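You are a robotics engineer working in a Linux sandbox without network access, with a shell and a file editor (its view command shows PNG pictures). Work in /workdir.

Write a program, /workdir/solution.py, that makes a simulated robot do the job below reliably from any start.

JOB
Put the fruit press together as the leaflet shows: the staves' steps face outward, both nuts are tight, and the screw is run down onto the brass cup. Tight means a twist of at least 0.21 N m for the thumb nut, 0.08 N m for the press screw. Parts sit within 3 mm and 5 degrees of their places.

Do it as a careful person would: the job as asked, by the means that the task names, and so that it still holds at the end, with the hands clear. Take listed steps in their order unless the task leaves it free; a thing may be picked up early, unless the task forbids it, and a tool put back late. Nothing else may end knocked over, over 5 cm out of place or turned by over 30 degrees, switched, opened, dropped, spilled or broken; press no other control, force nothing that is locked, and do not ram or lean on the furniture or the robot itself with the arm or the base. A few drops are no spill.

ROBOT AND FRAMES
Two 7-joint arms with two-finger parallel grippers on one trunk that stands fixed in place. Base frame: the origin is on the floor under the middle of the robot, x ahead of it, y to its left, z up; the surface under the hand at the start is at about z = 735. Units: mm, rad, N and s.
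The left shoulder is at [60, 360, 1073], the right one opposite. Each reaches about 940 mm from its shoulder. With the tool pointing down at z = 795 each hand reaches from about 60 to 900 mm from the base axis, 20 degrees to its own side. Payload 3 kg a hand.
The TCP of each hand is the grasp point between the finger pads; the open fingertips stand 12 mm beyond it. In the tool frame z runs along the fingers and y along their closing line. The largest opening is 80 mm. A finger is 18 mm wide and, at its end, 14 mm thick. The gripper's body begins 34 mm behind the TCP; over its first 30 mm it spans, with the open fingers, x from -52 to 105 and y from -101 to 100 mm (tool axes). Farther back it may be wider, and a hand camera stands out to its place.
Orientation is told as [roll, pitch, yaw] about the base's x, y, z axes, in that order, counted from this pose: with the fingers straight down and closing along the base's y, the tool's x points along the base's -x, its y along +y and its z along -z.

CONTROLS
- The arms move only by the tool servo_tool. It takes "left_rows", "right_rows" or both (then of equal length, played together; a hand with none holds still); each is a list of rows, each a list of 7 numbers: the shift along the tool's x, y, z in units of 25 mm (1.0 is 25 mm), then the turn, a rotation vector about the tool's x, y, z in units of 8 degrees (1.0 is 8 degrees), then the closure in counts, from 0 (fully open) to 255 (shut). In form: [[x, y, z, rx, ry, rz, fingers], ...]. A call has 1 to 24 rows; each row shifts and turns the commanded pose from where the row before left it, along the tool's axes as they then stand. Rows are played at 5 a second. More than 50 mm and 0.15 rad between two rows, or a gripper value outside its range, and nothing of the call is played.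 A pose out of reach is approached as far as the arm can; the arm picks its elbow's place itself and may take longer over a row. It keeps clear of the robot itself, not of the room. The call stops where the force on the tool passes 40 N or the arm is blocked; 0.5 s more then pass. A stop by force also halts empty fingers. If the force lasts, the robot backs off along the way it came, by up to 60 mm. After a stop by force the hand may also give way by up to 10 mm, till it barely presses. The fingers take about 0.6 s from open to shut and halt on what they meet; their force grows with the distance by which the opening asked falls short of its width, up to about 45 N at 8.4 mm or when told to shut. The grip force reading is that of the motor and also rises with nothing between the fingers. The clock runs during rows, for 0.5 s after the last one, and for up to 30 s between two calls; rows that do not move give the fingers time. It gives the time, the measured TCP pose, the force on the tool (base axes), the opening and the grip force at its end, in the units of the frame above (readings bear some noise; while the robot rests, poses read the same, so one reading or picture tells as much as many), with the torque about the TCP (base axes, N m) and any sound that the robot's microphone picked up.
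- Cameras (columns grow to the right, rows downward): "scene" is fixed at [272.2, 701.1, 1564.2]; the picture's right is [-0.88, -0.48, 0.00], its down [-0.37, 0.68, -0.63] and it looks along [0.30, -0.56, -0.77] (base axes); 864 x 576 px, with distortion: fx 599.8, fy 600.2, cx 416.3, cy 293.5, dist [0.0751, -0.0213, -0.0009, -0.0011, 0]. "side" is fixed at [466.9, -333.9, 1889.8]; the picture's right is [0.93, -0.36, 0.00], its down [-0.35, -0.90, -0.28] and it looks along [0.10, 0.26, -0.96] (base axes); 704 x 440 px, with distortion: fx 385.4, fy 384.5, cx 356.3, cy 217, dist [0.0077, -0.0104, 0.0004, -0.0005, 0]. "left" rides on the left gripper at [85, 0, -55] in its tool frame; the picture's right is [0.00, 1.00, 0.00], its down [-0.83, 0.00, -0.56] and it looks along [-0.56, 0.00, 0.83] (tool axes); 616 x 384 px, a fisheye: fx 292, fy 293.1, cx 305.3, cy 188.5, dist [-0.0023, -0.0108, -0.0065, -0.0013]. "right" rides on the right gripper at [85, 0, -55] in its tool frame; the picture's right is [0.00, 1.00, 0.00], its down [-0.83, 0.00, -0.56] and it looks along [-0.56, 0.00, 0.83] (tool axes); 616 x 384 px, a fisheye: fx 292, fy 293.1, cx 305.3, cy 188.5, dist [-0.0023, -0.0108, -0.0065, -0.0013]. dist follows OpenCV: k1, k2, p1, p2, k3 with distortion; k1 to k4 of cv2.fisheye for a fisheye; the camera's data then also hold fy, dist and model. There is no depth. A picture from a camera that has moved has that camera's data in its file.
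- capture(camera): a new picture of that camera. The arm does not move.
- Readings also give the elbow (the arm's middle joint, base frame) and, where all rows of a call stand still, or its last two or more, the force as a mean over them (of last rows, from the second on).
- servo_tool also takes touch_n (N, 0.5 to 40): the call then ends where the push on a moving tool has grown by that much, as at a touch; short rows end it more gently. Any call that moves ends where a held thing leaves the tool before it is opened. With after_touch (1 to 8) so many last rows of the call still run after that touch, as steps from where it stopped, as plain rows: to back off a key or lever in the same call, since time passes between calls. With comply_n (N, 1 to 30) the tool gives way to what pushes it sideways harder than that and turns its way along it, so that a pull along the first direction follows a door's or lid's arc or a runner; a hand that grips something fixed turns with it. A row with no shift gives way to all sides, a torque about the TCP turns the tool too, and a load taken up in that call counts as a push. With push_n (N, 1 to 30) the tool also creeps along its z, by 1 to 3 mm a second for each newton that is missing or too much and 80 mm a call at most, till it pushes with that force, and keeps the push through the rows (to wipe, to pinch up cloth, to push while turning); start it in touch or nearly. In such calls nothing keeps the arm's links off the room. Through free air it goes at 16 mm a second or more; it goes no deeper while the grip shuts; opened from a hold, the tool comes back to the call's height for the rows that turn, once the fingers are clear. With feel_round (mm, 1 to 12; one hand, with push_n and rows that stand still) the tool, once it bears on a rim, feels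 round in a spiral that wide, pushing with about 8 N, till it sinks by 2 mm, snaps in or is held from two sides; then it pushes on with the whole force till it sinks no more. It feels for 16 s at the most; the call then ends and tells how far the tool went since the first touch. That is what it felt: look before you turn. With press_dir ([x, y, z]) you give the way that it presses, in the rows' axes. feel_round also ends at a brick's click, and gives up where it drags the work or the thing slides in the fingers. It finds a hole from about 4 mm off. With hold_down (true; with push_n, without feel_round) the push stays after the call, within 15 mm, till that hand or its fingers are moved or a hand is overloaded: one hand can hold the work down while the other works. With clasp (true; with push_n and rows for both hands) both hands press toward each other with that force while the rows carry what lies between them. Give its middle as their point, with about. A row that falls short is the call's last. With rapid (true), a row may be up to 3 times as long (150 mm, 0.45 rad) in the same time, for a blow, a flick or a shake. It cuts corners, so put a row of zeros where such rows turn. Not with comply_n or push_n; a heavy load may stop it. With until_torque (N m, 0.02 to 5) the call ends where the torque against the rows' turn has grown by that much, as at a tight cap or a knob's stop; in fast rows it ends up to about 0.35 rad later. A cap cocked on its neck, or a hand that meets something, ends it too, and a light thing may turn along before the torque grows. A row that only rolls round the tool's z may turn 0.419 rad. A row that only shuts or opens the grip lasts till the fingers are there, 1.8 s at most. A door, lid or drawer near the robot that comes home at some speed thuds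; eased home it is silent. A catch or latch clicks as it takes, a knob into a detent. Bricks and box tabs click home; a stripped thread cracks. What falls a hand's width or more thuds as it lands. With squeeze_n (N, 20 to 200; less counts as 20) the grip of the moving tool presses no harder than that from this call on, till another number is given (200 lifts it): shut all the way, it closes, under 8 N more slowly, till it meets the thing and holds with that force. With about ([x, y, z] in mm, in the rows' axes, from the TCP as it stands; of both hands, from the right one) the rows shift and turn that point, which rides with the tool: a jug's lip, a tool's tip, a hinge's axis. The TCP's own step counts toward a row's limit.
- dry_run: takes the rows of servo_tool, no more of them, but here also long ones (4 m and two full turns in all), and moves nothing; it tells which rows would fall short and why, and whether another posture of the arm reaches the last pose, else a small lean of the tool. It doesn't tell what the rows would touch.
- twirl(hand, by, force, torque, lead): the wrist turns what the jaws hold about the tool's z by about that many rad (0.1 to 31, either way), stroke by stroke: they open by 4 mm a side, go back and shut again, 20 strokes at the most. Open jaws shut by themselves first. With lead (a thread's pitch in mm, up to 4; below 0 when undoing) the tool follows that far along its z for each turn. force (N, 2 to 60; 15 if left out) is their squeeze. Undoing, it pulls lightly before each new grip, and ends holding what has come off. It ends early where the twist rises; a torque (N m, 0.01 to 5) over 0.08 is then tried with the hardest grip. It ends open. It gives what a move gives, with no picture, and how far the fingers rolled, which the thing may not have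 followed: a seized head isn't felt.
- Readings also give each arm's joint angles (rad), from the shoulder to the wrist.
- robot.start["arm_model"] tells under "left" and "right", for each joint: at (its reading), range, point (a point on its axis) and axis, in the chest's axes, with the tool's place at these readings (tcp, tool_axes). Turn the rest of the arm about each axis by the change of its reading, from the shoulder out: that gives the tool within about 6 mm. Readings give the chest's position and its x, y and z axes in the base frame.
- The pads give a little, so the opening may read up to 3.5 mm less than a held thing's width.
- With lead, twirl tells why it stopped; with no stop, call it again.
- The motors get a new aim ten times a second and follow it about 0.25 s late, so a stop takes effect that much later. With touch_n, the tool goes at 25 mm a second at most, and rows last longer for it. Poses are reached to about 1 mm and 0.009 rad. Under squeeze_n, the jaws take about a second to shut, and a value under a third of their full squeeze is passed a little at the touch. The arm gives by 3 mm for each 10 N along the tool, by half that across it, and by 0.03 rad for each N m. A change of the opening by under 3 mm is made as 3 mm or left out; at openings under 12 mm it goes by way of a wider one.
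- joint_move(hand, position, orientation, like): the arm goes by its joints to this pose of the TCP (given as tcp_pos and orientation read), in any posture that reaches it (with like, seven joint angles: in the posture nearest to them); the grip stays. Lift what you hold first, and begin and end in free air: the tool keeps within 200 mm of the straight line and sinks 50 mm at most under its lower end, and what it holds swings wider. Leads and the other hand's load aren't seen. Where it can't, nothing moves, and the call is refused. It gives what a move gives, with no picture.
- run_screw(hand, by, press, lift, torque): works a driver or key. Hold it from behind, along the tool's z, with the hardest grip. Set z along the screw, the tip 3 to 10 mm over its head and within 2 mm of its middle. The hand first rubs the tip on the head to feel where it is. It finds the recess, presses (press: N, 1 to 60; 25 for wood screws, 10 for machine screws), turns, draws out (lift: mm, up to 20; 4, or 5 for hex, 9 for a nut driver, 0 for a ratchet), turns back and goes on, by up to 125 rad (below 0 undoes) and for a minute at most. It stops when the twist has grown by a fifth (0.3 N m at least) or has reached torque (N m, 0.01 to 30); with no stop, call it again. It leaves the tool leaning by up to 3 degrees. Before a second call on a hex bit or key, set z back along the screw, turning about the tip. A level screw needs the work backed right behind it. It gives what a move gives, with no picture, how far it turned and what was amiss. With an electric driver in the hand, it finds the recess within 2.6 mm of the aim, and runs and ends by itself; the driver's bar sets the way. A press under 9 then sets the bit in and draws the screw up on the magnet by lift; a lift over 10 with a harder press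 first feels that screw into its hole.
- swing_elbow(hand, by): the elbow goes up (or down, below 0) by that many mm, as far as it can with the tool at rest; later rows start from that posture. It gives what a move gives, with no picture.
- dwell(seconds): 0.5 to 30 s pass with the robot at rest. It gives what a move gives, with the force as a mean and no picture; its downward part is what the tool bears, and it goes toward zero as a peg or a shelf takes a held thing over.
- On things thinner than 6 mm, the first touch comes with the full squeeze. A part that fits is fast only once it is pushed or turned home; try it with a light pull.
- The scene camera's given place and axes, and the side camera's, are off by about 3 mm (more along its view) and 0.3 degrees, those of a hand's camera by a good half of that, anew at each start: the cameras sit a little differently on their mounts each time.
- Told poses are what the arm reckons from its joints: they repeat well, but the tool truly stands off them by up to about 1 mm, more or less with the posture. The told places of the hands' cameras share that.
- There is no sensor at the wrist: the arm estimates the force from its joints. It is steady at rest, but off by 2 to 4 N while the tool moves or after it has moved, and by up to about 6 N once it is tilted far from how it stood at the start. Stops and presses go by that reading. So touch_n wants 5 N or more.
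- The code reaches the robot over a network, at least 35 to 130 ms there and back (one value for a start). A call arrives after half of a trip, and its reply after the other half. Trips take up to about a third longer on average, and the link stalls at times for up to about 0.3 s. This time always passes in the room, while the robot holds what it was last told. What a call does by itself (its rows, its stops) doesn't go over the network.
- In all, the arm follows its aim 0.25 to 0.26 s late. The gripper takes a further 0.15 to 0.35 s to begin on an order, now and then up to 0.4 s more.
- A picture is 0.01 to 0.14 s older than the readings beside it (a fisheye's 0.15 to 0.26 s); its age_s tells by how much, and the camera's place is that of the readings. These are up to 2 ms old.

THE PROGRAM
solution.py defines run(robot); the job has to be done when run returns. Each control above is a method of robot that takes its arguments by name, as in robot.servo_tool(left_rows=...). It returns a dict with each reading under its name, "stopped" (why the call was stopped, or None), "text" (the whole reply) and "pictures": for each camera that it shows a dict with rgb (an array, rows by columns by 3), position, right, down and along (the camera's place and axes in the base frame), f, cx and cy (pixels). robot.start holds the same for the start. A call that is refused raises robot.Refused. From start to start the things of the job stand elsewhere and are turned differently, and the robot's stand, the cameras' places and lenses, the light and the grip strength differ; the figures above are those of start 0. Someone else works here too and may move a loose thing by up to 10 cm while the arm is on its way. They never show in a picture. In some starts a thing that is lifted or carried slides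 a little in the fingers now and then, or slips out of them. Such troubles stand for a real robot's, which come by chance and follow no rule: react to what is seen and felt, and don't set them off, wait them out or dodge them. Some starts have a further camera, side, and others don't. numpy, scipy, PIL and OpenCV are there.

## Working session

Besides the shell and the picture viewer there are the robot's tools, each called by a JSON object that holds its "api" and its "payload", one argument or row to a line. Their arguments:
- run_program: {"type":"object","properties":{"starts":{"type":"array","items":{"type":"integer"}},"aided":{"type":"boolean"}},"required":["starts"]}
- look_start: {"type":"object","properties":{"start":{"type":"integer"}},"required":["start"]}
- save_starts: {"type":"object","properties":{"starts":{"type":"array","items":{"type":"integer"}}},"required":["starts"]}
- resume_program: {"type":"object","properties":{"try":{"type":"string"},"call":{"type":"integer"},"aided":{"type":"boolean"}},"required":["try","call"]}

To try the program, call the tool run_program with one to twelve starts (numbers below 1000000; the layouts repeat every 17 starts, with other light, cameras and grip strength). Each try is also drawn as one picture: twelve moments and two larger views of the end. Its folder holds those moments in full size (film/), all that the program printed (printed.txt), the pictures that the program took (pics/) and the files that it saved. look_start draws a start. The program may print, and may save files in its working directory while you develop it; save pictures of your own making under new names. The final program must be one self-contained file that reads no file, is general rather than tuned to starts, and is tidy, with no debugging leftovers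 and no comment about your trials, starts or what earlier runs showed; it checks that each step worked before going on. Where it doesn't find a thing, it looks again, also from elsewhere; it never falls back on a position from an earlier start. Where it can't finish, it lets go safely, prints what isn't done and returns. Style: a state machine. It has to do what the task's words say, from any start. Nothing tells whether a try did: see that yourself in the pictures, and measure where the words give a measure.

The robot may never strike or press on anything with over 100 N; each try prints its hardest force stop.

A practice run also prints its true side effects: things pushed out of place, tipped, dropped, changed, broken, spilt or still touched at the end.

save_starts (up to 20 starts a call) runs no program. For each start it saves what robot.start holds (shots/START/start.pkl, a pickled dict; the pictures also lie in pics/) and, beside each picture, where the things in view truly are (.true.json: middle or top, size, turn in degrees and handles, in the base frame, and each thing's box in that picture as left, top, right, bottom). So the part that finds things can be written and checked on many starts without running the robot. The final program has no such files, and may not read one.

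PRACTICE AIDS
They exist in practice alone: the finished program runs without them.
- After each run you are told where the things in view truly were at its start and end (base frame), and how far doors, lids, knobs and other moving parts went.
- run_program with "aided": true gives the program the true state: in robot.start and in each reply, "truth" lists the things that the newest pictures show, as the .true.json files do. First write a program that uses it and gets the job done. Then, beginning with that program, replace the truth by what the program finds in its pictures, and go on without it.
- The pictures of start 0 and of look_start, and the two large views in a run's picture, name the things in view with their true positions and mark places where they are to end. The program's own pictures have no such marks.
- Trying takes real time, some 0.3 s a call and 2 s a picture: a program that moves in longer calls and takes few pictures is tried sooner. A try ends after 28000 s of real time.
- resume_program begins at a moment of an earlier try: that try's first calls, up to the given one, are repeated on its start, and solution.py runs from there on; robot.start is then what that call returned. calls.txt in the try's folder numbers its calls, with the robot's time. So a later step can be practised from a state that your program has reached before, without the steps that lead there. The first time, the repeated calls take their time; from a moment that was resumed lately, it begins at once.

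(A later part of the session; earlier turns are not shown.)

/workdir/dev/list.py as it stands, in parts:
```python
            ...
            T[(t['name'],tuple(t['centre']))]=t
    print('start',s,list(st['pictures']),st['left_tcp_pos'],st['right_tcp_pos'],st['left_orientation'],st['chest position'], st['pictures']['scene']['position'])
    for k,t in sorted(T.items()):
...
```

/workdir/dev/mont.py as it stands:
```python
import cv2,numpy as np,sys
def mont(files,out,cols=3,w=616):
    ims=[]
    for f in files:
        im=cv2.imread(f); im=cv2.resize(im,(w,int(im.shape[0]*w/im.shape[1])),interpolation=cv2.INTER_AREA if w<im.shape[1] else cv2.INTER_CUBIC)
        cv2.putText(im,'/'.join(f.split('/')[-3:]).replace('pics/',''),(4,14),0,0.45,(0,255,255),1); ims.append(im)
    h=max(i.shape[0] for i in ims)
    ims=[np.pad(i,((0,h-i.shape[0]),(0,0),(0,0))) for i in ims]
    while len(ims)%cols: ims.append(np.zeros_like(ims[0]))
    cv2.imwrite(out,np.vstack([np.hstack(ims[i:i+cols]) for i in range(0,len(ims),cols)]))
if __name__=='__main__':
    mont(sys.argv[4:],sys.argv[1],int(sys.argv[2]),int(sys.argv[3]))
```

View /workdir/out/a.png

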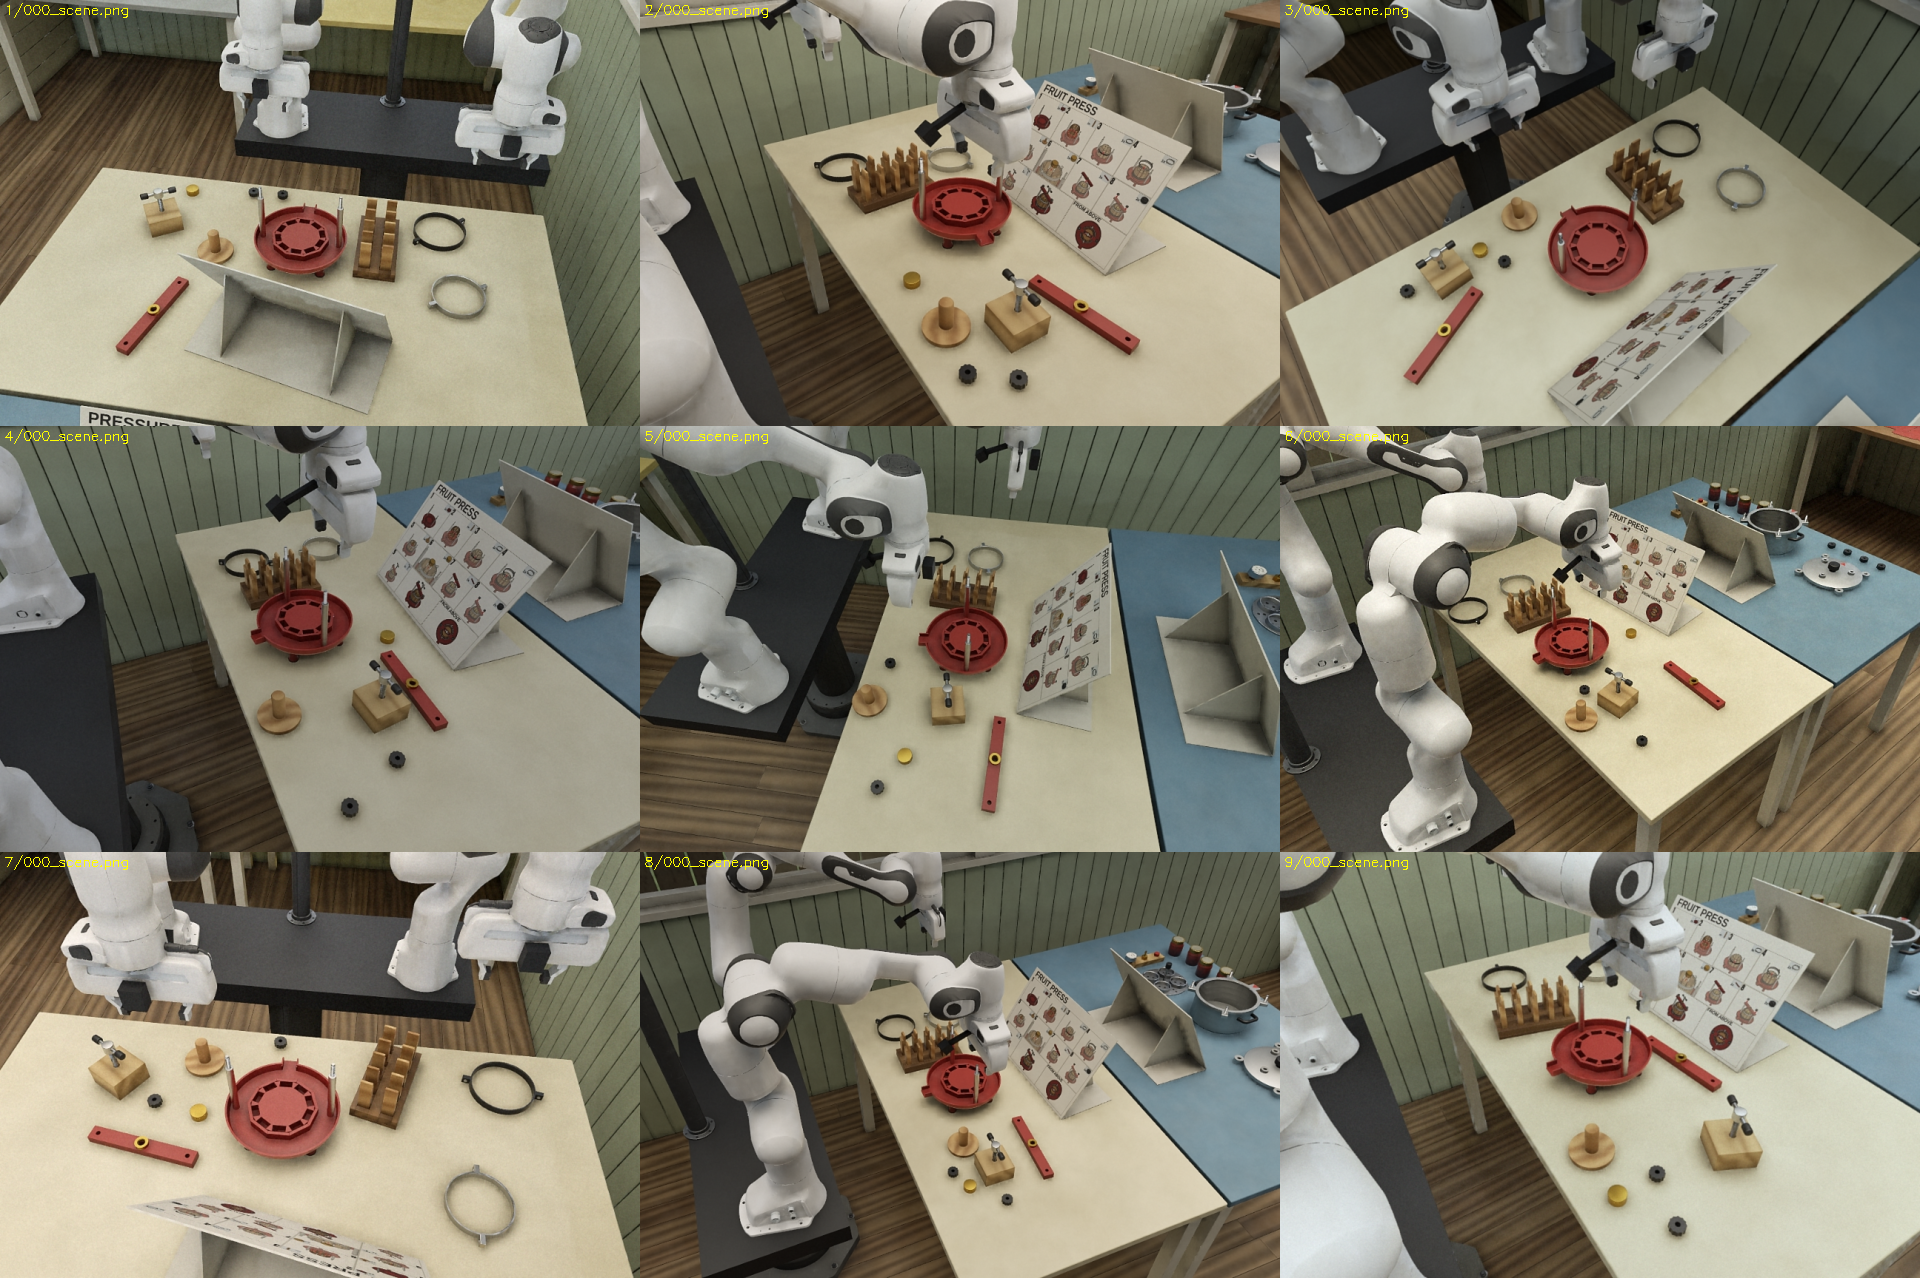

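View /workdir/out/b.png

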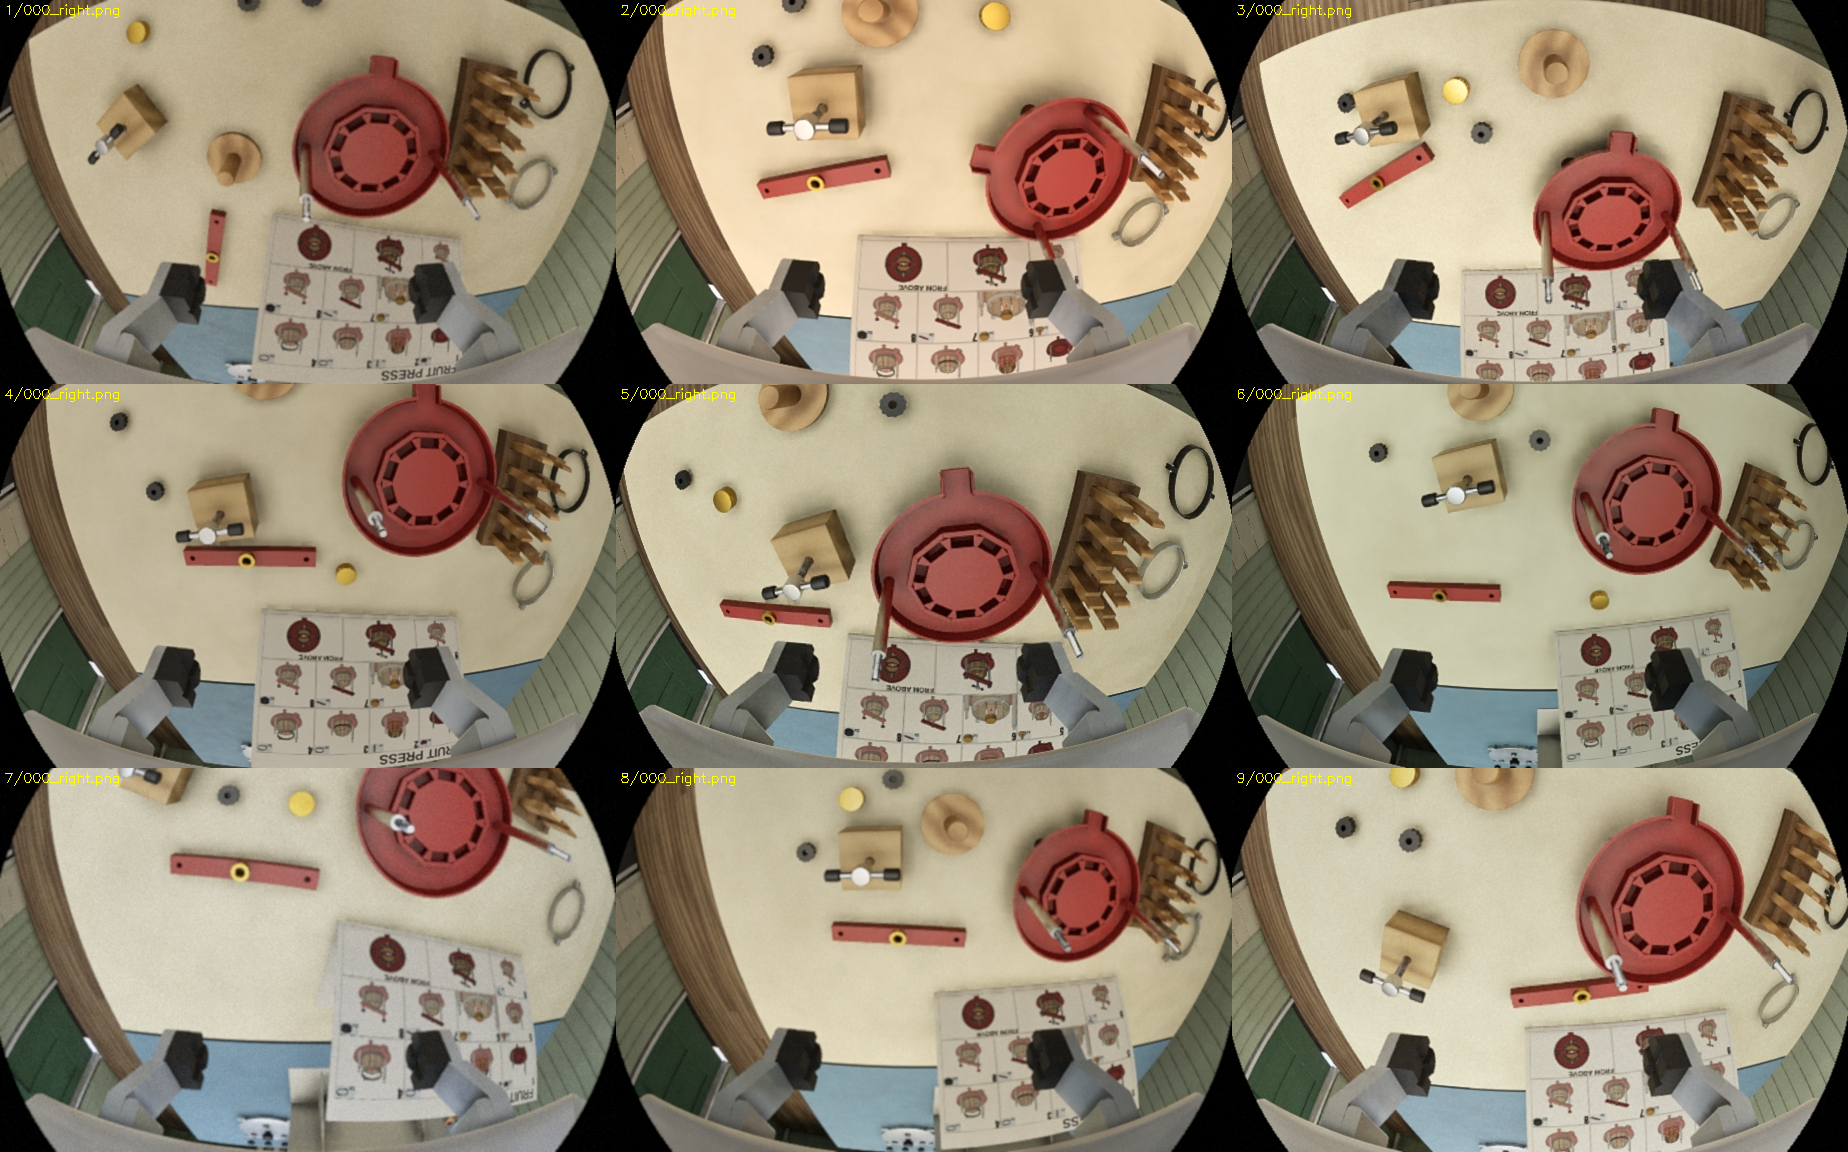

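```bash
cd /workdir; cat > dev/cam.py <<'E'
import numpy as np, cv2, json, pickle
def loadpic(path):
    d=json.load(open(path.replace('.png','.json')))
    d={k:(np.array(v) if isinstance(v,list) else v) for k,v in d.items()}
    d['rgb']=cv2.imread(path)[:,:,::-1].copy()
    return d
class Cam:
    def __init__(s,p):
        s.p=p; s.rgb=p['rgb']; s.o=np.array(p['position'],float)
        R=np.array([p['right'],p['down'],p['along']],float); u,_,v=np.linalg.svd(R); s.R=u@v
        s.f=np.array([p['f'],p.get('fy',p['f'])]); s.c=np.array([p['cx'],p['cy']]); s.k=np.array(p['dist']); s.fish=p['model']=='fisheye'
    def proj(s,P):
        q=(np.asarray(P,float)-s.o)@s.R.T
        if s.fish:
            r=np.hypot(q[...,0],q[...,1])+1e-12; t=np.arctan2(r,q[...,2]); t2=t*t; k=s.k
            d=t*(1+t2*(k[0]+t2*(k[1]+t2*(k[2]+t2*k[3]))))
            return q[...,:2]*(d/r)[...,None]*s.f+s.c
        x=q[...,0]/q[...,2]; y=q[...,1]/q[...,2]; r2=x*x+y*y; k=s.k
        g=1+r2*(k[0]+r2*(k[1]+r2*k[4]))
        return np.stack([x*g+2*k[2]*x*y+k[3]*(r2+2*x*x), y*g+k[2]*(r2+2*y*y)+2*k[3]*x*y],-1)*s.f+s.c
    def ray(s,uv):
        uv=np.asarray(uv,float); m=(uv-s.c)/s.f
        if s.fish:
            d=np.hypot(m[...,0],m[...,1])+1e-12; t=d.copy(); k=s.k
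            for _ in range(10):
                t2=t*t; t=d/(1+t2*(k[0]+t2*(k[1]+t2*(k[2]+t2*k[3]))))
            q=np.concatenate([m*(np.sin(t)/d)[...,None],np.cos(t)[...,None]],-1)
        else:
            u=cv2.undistortPoints(m.reshape(-1,1,2),np.eye(3),s.k).reshape(m.shape)
            q=np.concatenate([u,np.ones(m.shape[:-1]+(1,))],-1); q/=np.linalg.norm(q,axis=-1,keepdims=True)
        return q@s.R
    def onz(s,uv,z):
        d=s.ray(uv); return s.o+d*((z-s.o[2])/d[...,2])[...,None]
def tri(obs):
    A=np.zeros((3,3)); b=np.zeros(3)
    for c,uv in obs:
        d=c.ray(uv); M=np.eye(3)-np.outer(d,d); A+=M; b+=M@c.o
    P=np.linalg.solve(A,b)
    return P,[np.round(c.proj(P)-uv,1) for c,uv in obs]
def C(path): return Cam(loadpic(path))
E
cd dev; python3 -c "
from cam import *
a=C('../shots/0/pics/000_scene.png'); b=C('../shots/0/pics/000_side.png')
print(tri([(a,(188,118)),(b,(461,83))]))
print(tri([(a,(346,11)),(b,(532,229))]))
print(b.onz((448,262),740))
print(a.onz((290,262),740))
r=C('../shots/0/pics/000_right.png')
print(r.onz((161,106),745),r.onz((179,200),745),tri([(r,(229,234)),(b,(425,325))]))
"
```

```text
(array([ 962.45849462,  156.17332032, 1002.78714709]), [array([4.8, 2.7]), array([ 1.9, -2.4])])
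(array([ 949.04191675, -270.85461378,  992.97654827]), [array([2.7, 1.6]), array([ 1.9, -1.6])])
[ 792.96420549 -255.1797829   740.        ]
[836.40176201 151.10182321 740.        ]
[ 491.20020947 -505.58859586  745.        ] [ 664.28671346 -514.14203883  745.        ] (array([ 634.53165071, -390.65518784,  859.28545904]), [array([0.2, 0.1]), array([0. , 0.1])])
```

```bash
cd /workdir; cat > dev/mot.py <<'E'
import numpy as np, math
from scipy.spatial.transform import Rotation as Rot
R0=np.diag([-1.,1,-1])
def ori(yaw=0,pitch=0,roll=0):
    return Rot.from_euler('xyz',[roll,pitch,yaw],degrees=True).as_matrix()@R0
class Bot:
    def __init__(s,robot):
        s.r=robot; s.last=dict(robot.start); s.g={'left':0,'right':0}
    def upd(s,rep):
        s.last.update(rep); return rep
    def pose(s,h):
        return np.array(s.last[h+'_tcp_pos'],float), Rot.from_euler('xyz',s.last[h+'_orientation']).as_matrix()@R0
    def rows(s,h,p1,R1,step=45,astep=0.14):
        p,R=s.pose(h); rv=Rot.from_matrix(R.T@R1).as_rotvec()
        n=max(1,math.ceil(np.linalg.norm(p1-p)/step),math.ceil(np.linalg.norm(rv)/astep))
        out=[]
        for i in range(n):
            Ri=R@Rot.from_rotvec(rv*i/n).as_matrix()
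            out.append([*(Ri.T@(p1-p)/n/25),*(np.degrees(rv)/n/8),s.g[h]])
        return [[float(v) for v in r] for r in out]
    def move(s,h,p1,R1=None,step=45,**kw):
        p1=np.array(p1,float)
        if R1 is None: R1=s.pose(h)[1]
        rows=s.rows(h,p1,R1,step)
        for i in range(0,len(rows),24):
            rep=s.upd(s.r.servo_tool(**{h+'_rows':rows[i:i+24]},**kw))
            if rep['stopped']: print('STOP',rep['stopped']); break
        p,R=s.pose(h)
        print(h,'t',rep['time'],'to',np.round(p1,1),'err',np.round(p-p1,1),np.round(np.degrees(Rot.from_matrix(R@R1.T).as_rotvec()),2),'F',rep[h+'_wrist_force'],'q',rep[h+'_joint angles'],list(rep.get('pictures',{})))
        return rep
    def grip(s,h,g,**kw):
        s.g[h]=g
        rep=s.upd(s.r.servo_tool(**{h+'_rows':[[0,0,0,0,0,0,g]]},**kw)); print(h,'grip',g,rep[h+'_gripper_width'],rep[h+'_grip_force'],rep['time']); return rep
    def cap(s,c):
        return s.upd(s.r.capture(camera=c))['pictures'][c]
    def camto(s,h,cp,R,**kw):
        return s.move(h,np.array(cp,float)-R@np.array([85,0,-55.]),R,**kw)
E
cat dev/mot.py > solution.py; cat >> solution.py <<'E'
def run(robot):
    b=Bot(robot)
    r=b.move('left',[513,400,1110]); print(r['text']); print(r.keys())
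    b.move('right',[600,-200,1100])
    R=ori(0,-18)
    for y in (-200,-110,-20,70):
        for (x,z) in ((790,1060),(745,1000)):
            b.camto('right',[x,y,z],R); b.cap('right')
    b.move('right',[700,-100,1100],ori())
    b.camto('right',[780,-240,1000],R)
    b.camto('right',[720,-240,930],R); b.cap('right')
    b.camto('right',[700,-240,1050],ori())
    r=b.r.capture(camera='scene'); print(r['text']); print(r.keys())
E
```

```text
(no output)
```

{"api": "run_program", "payload": {
  "starts": [0],
  "aided": true
}}

```text
start 0: the program ran to its end; ended at 22 s after 24 calls; force stops 0; side effects: none; picture: runs/002_start0/film.png
truly, at the start (base frame, mm): press base middle [581.0, -112.0, 837.0], turned 177.0 degrees; stave middle [487.0, 129.0, 793.0], turned -93.0 degrees; stave middle [485.0, 78.0, 793.0], turned -93.0 degrees; stave middle [529.0, 127.0, 793.0], turned -93.0 degrees; stave middle [527.0, 76.0, 793.0], turned -93.0 degrees; stave middle [571.0, 125.0, 793.0], turned -93.0 degrees; stave middle [568.0, 74.0, 793.0], turned -93.0 degrees; stave middle [613.0, 123.0, 793.0], turned -93.0 degrees; stave middle [610.0, 72.0, 793.0], turned -93.0 degrees; stave middle [655.0, 121.0, 793.0], turned -93.0 degrees; stave middle [652.0, 69.0, 793.0], turned -93.0 degrees; wide hoop middle [578.0, 395.0, 743.0], turned 106.0 degrees; narrow hoop middle [853.0, 285.0, 743.0], turned 122.0 degrees; pressing plate middle [505.0, -325.0, 771.0], turned -95.0 degrees; thrust cup middle [610.0, -289.0, 743.0], turned -116.0 degrees; press beam middle [754.0, -402.0, 748.0], turned -72.0 degrees
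truly, at the end (base frame, mm): press base middle [581.0, -112.0, 837.0], turned 177.0 degrees; stave middle [487.0, 129.0, 793.0], turned -93.0 degrees; stave middle [485.0, 78.0, 793.0], turned -93.0 degrees; stave middle [529.0, 127.0, 793.0], turned -93.0 degrees; stave middle [527.0, 76.0, 793.0], turned -93.0 degrees; stave middle [571.0, 125.0, 793.0], turned -93.0 degrees; stave middle [568.0, 74.0, 793.0], turned -93.0 degrees; stave middle [613.0, 123.0, 793.0], turned -93.0 degrees; stave middle [610.0, 72.0, 793.0], turned -93.0 degrees; stave middle [655.0, 121.0, 793.0], turned -93.0 degrees; stave middle [652.0, 69.0, 793.0], turned -93.0 degrees; wide hoop middle [578.0, 395.0, 743.0], turned 106.0 degrees; narrow hoop middle [853.0, 285.0, 743.0], turned 122.0 degrees; pressing plate middle [505.0, -325.0, 771.0], turned -95.0 degrees; thrust cup middle [610.0, -289.0, 743.0], turned -116.0 degrees; press beam middle [754.0, -402.0, 748.0], turned -72.0 degrees
ict_keys(['stopped', 'text', 'time', 'left_tcp_pos', 'left_orientation', 'left_wrist_force', 'left_ft_torque', 'left_gripper_width', 'left_grip_force', 'left_joint angles', 'left_elbow', 'right_tcp_pos', 'right_orientation', 'right_wrist_force', 'right_ft_torque', 'right_gripper_width', 'right_grip_force', 'right_joint angles', 'right_elbow', "left joints allow a turn about the tool's z of", 'chest position', 'chest axes', 'truth', 'pictures'])
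right t 4.0 to [ 600. -200. 1100.] err [-0.3 -0.3 -0.5] [-0.23  0.23  0.  ] F [0.7, 0.9, 1.4] q [0.124, 0.028, 0.166, 1.96, -0.005, 1.155, 0.291] []
right t 6.0 to [ 887.8 -200.  1034. ] err [-0.2  0.8  1.2] [ 0.11 -0.22  0.15] F [0.0, 0.9, 1.2] q [0.161, 0.941, 0.091, 0.813, -0.152, 1.082, 0.251] []
right t 7.3 to [ 842.8 -200.   974. ] err [ 0.1 -0.4  0. ] [ 0.27  0.01 -0.03] F [1.0, 0.2, 0.5] q [0.148, 0.744, 0.087, 1.312, -0.166, 0.784, 0.302] []
right t 9.0 to [ 887.8 -110.  1034. ] err [ -7.3 -13.6  -9.7] [-0.22  0.01  0.04] F [-0.9, 0.8, 0.5] q [0.281, 1.121, 0.063, 0.513, -0.161, 1.213, 0.332] []
right t 10.4 to [ 842.8 -110.   974. ] err [-0.1 -0.4  0.2] [-0.05 -0.28 -0.02] F [0.3, 0.7, -0.6] q [0.288, 0.845, 0.059, 1.133, -0.192, 0.871, 0.422] []
right t 11.7 to [ 887.8  -20.  1034. ] err [-24.1 -46.1 -30.6] [0.38 0.24 0.01] F [0.4, 0.9, -1.0] q [0.354, 1.147, 0.058, 0.513, -0.171, 1.192, 0.41] []
right t 13.0 to [842.8 -20.  974. ] err [-0.2  0.  -0.2] [-0.22  0.01 -0.07] F [0.7, 2.5, 0.5] q [0.415, 1.087, 0.047, 0.696, -0.197, 1.08, 0.501] []
right t 14.2 to [ 887.8   70.  1034. ] err [-43.3 -83.8 -56. ] [-0.11  0.01 -0.04] F [0.7, 0.9, 1.4] q [0.431, 1.199, 0.042, 0.482, -0.187, 1.182, 0.487] []
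right t 15.1 to [842.8  70.  974. ] err [  0.4 -81.8   3.9] [-0.22  0.01 -0.07] F [0.2, 1.4, 2.0] q [0.443, 1.18, 0.007, 0.517, -0.155, 1.166, 0.487] []
right t 17.1 to [ 700. -100. 1100.] err [-0.3  0.6 -1.6] [ 0.11 -0.29  0.11] F [0.0, 0.2, 0.4] q [0.389, 0.438, -0.003, 1.393, 0.0, 1.304, 0.386] []
right t 18.9 to [ 877.8 -240.   974. ] err [-1.2 -0.4  3. ] [0.   0.41 0.  ] F [0.4, 0.9, 2.4] q [0.188, 0.86, -0.058, 1.098, -0.005, 0.881, 0.161] []
right t 20.1 to [ 817.8 -240.   904. ] err [ 0.4  0.  -2.6] [ 0.16 -0.22 -0.18] F [0.5, 1.4, 0.3] q [0.215, 0.731, -0.065, 1.536, -0.017, 0.562, 0.19] []
right t 21.4 to [ 785. -240.  995.] err [-0.2  0.  -1.2] [ 0.   -0.17  0.  ] F [1.9, 2.0, 0.1] q [0.188, 0.663, -0.033, 1.3, 0.021, 1.175, 0.154] []
taken
dict_keys(['stopped', 'text', 'taken', 'truth', 'pictures'])
```

```bash
cd /workdir; ls -R runs/002_start0; head -40 runs/002_start0/printed.txt; cat runs/002_start0/calls.txt | head -30
```

```text
runs/002_start0:
calls.txt
film
film.png
pics
printed.txt
solution.py

runs/002_start0/film:
00_0s.png
01_0s.png
02_6s.png
03_6s.png
04_12s.png
05_12s.png
06_17s.png
07_17s.png
08_21s.png
09_21s.png
10_22s.png
11_22s.png

runs/002_start0/pics:
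000_left.json
000_left.png
000_right.json
000_right.png
000_scene.json
000_scene.png
000_side.json
000_side.png
005_right.json
005_right.png
007_right.json
007_right.png
009_right.json
009_right.png
011_right.json
011_right.png
014_right.json
014_right.png
016_right.json
016_right.png
018_right.json
018_right.png
020_right.json
020_right.png
025_right.json
025_right.png
027_scene.json
027_scene.png
left t 2.6 to [ 513.  400. 1110.] err [ 0.3 -0.5  0.3] [0. 0. 0.] F [-0.3, -0.5, -1.7] q [0.098, -0.312, -0.169, 2.3, -0.056, 1.15, -0.04] []
time: 2.6
left_tcp_pos: [513.3, 399.5, 1110.3]
left_orientation: [0.0, 0.0, 0.002]
left_wrist_force: [-0.3, -0.5, -1.7]
left_ft_torque: [0.02, -0.11, -0.18]
left_gripper_width: 80.1
left_grip_force: 0.1
left_joint angles: [0.098, -0.312, -0.169, 2.3, -0.056, 1.15, -0.04]
left_elbow: [41.8, 376.0, 1399.1]
right_tcp_pos: [459.6, -290.1, 1080.0]
right_orientation: [0.002, -0.002, 0.0]
right_wrist_force: [0.0, 0.8, -0.3]
right_ft_torque: [-0.12, -0.02, 0.04]
right_gripper_width: 80.1
right_grip_force: 0.0
right_joint angles: [0.087, -0.443, 0.079, 2.501, 0.038, 1.082, 0.14]
right_elbow: [-1.9, -359.1, 1393.8]
left joints allow a turn about the tool's z of: [4.363, -2.269]
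chest position: [-0.0, 0.0, 1073.0]
chest axes: [[1.0, 0.0, 0.0], [0.0, 1.0, 0.0], [0.0, 0.0, 1.0]]
dict_keys(['stopped', 'text', 'time', 'left_tcp_pos', 'left_orientation', 'left_wrist_force', 'left_ft_torque', 'left_gripper_width', 'left_grip_force', 'left_joint angles', 'left_elbow', 'right_tcp_pos', 'right_orientation', 'right_wrist_force', 'right_ft_torque', 'right_gripper_width', 'right_grip_force', 'right_joint angles', 'right_elbow', "left joints allow a turn about the tool's z of", 'chest position', 'chest axes', 'truth', 'pictures'])
right t 4.0 to [ 600. -200. 1100.] err [-0.3 -0.3 -0.5] [-0.23  0.23  0.  ] F [0.7, 0.9, 1.4] q [0.124, 0.028, 0.166, 1.96, -0.005, 1.155, 0.291] []
right t 6.0 to [ 887.8 -200.  1034. ] err [-0.2  0.8  1.2] [ 0.11 -0.22  0.15] F [0.0, 0.9, 1.2] q [0.161, 0.941, 0.091, 0.813, -0.152, 1.082, 0.251] []
right t 7.3 to [ 842.8 -200.   974. ] err [ 0.1 -0.4  0. ] [ 0.27  0.01 -0.03] F [1.0, 0.2, 0.5] q [0.148, 0.744, 0.087, 1.312, -0.166, 0.784, 0.302] []
right t 9.0 to [ 887.8 -110.  1034. ] err [ -7.3 -13.6  -9.7] [-0.22  0.01  0.04] F [-0.9, 0.8, 0.5] q [0.281, 1.121, 0.063, 0.513, -0.161, 1.213, 0.332] []
right t 10.4 to [ 842.8 -110.   974. ] err [-0.1 -0.4  0.2] [-0.05 -0.28 -0.02] F [0.3, 0.7, -0.6] q [0.288, 0.845, 0.059, 1.133, -0.192, 0.871, 0.422] []
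right t 11.7 to [ 887.8  -20.  1034. ] err [-24.1 -46.1 -30.6] [0.38 0.24 0.01] F [0.4, 0.9, -1.0] q [0.354, 1.147, 0.058, 0.513, -0.171, 1.192, 0.41] []
right t 13.0 to [842.8 -20.  974. ] err [-0.2  0.  -0.2] [-0.22  0.01 -0.07] F [0.7, 2.5, 0.5] q [0.415, 1.087, 0.047, 0.696, -0.197, 1.08, 0.501] []
right t 14.2 to [ 887.8   70.  1034. ] err [-43.3 -83.8 -56. ] [-0.11  0.01 -0.04] F [0.7, 0.9, 1.4] q [0.431, 1.199, 0.042, 0.482, -0.187, 1.182, 0.487] []
right t 15.1 to [842.8  70.  974. ] err [  0.4 -81.8   3.9] [-0.22  0.01 -0.07] F [0.2, 1.4, 2.0] q [0.443, 1.18, 0.007, 0.517, -0.155, 1.166, 0.487] []
right t 17.1 to [ 700. -100. 1100.] err [-0.3  0.6 -1.6] [ 0.11 -0.29  0.11] F [0.0, 0.2, 0.4] q [0.389, 0.438, -0.003, 1.393, 0.0, 1.304, 0.386] []
right t 18.9 to [ 877.8 -240.   974. ] err [-1.2 -0.4  3. ] [0.   0.41 0.  ] F [0.4, 0.9, 2.4] q [0.188, 0.86, -0.058, 1.098, -0.005, 0.881, 0.161] []
right t 20.1 to [ 817.8 -240.   904. ] err [ 0.4  0.  -2.6] [ 0.16 -0.22 -0.18] F [0.5, 1.4, 0.3] q [0.215, 0.731, -0.065, 1.536, -0.017, 0.562, 0.19] []
right t 21.4 to [ 785. -240.  995.] err [-0.2  0.  -1.2] [ 0.   -0.17  0.  ] F [1.9, 2.0, 0.1] q [0.188, 0.663, -0.033, 1.3, 0.021, 1.175, 0.154] []
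taken
dict_keys(['stopped', 'text', 'taken', 'truth', 'pictures'])
1 2.6 s servo_tool
2 4.0 s servo_tool
3 6.0 s servo_tool
4 6.1 s capture
5 7.3 s servo_tool
6 7.4 s capture
7 9.0 s servo_tool
8 9.1 s capture
9 10.4 s servo_tool
10 10.5 s capture
11 11.7 s servo_tool
12 11.8 s capture
13 13.0 s servo_tool
14 13.1 s capture
15 14.2 s servo_tool
16 14.3 s capture
17 15.1 s servo_tool
18 15.2 s capture
19 17.1 s servo_tool
20 18.9 s servo_tool
21 20.1 s servo_tool
22 20.2 s capture
23 21.4 s servo_tool
24 21.5 s capture
```

```bash
cd /workdir; cat > dev/leaf.py <<'E'
import sys; sys.path.insert(0,'dev')
from cam import *
import glob
# rectify onto leaflet plane
TL=np.array([962.,156,1003]);TR=np.array([949.,-271,993]);BR=np.array([796.,-258,740]);
u=TR-TL; u[2]=0; u/=np.linalg.norm(u); v=BR-TR; v-=u*(v@u); v/=np.linalg.norm(v)
S=3.5
X,Y=np.meshgrid(np.arange(-20,450,1/S),np.arange(-20,320,1/S))
P=TL+X[...,None]*u+Y[...,None]*v
for f in sorted(glob.glob('runs/002_start0/pics/0*_right.png'))[1:]:
    c=C(f); uv=c.proj(P).astype(np.float32)
    im=cv2.remap(c.rgb,uv[...,0],uv[...,1],cv2.INTER_CUBIC)
    cv2.imwrite('out/leaf_'+f[-13:-10]+'.png',im[:,:,::-1])
E
python3 dev/leaf.py; python3 dev/mont.py out/a.png 3 616 runs/002_start0/pics/0{05,07,09,11,14,16,18,20,25}_right.png
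```

```text
(no output)
```

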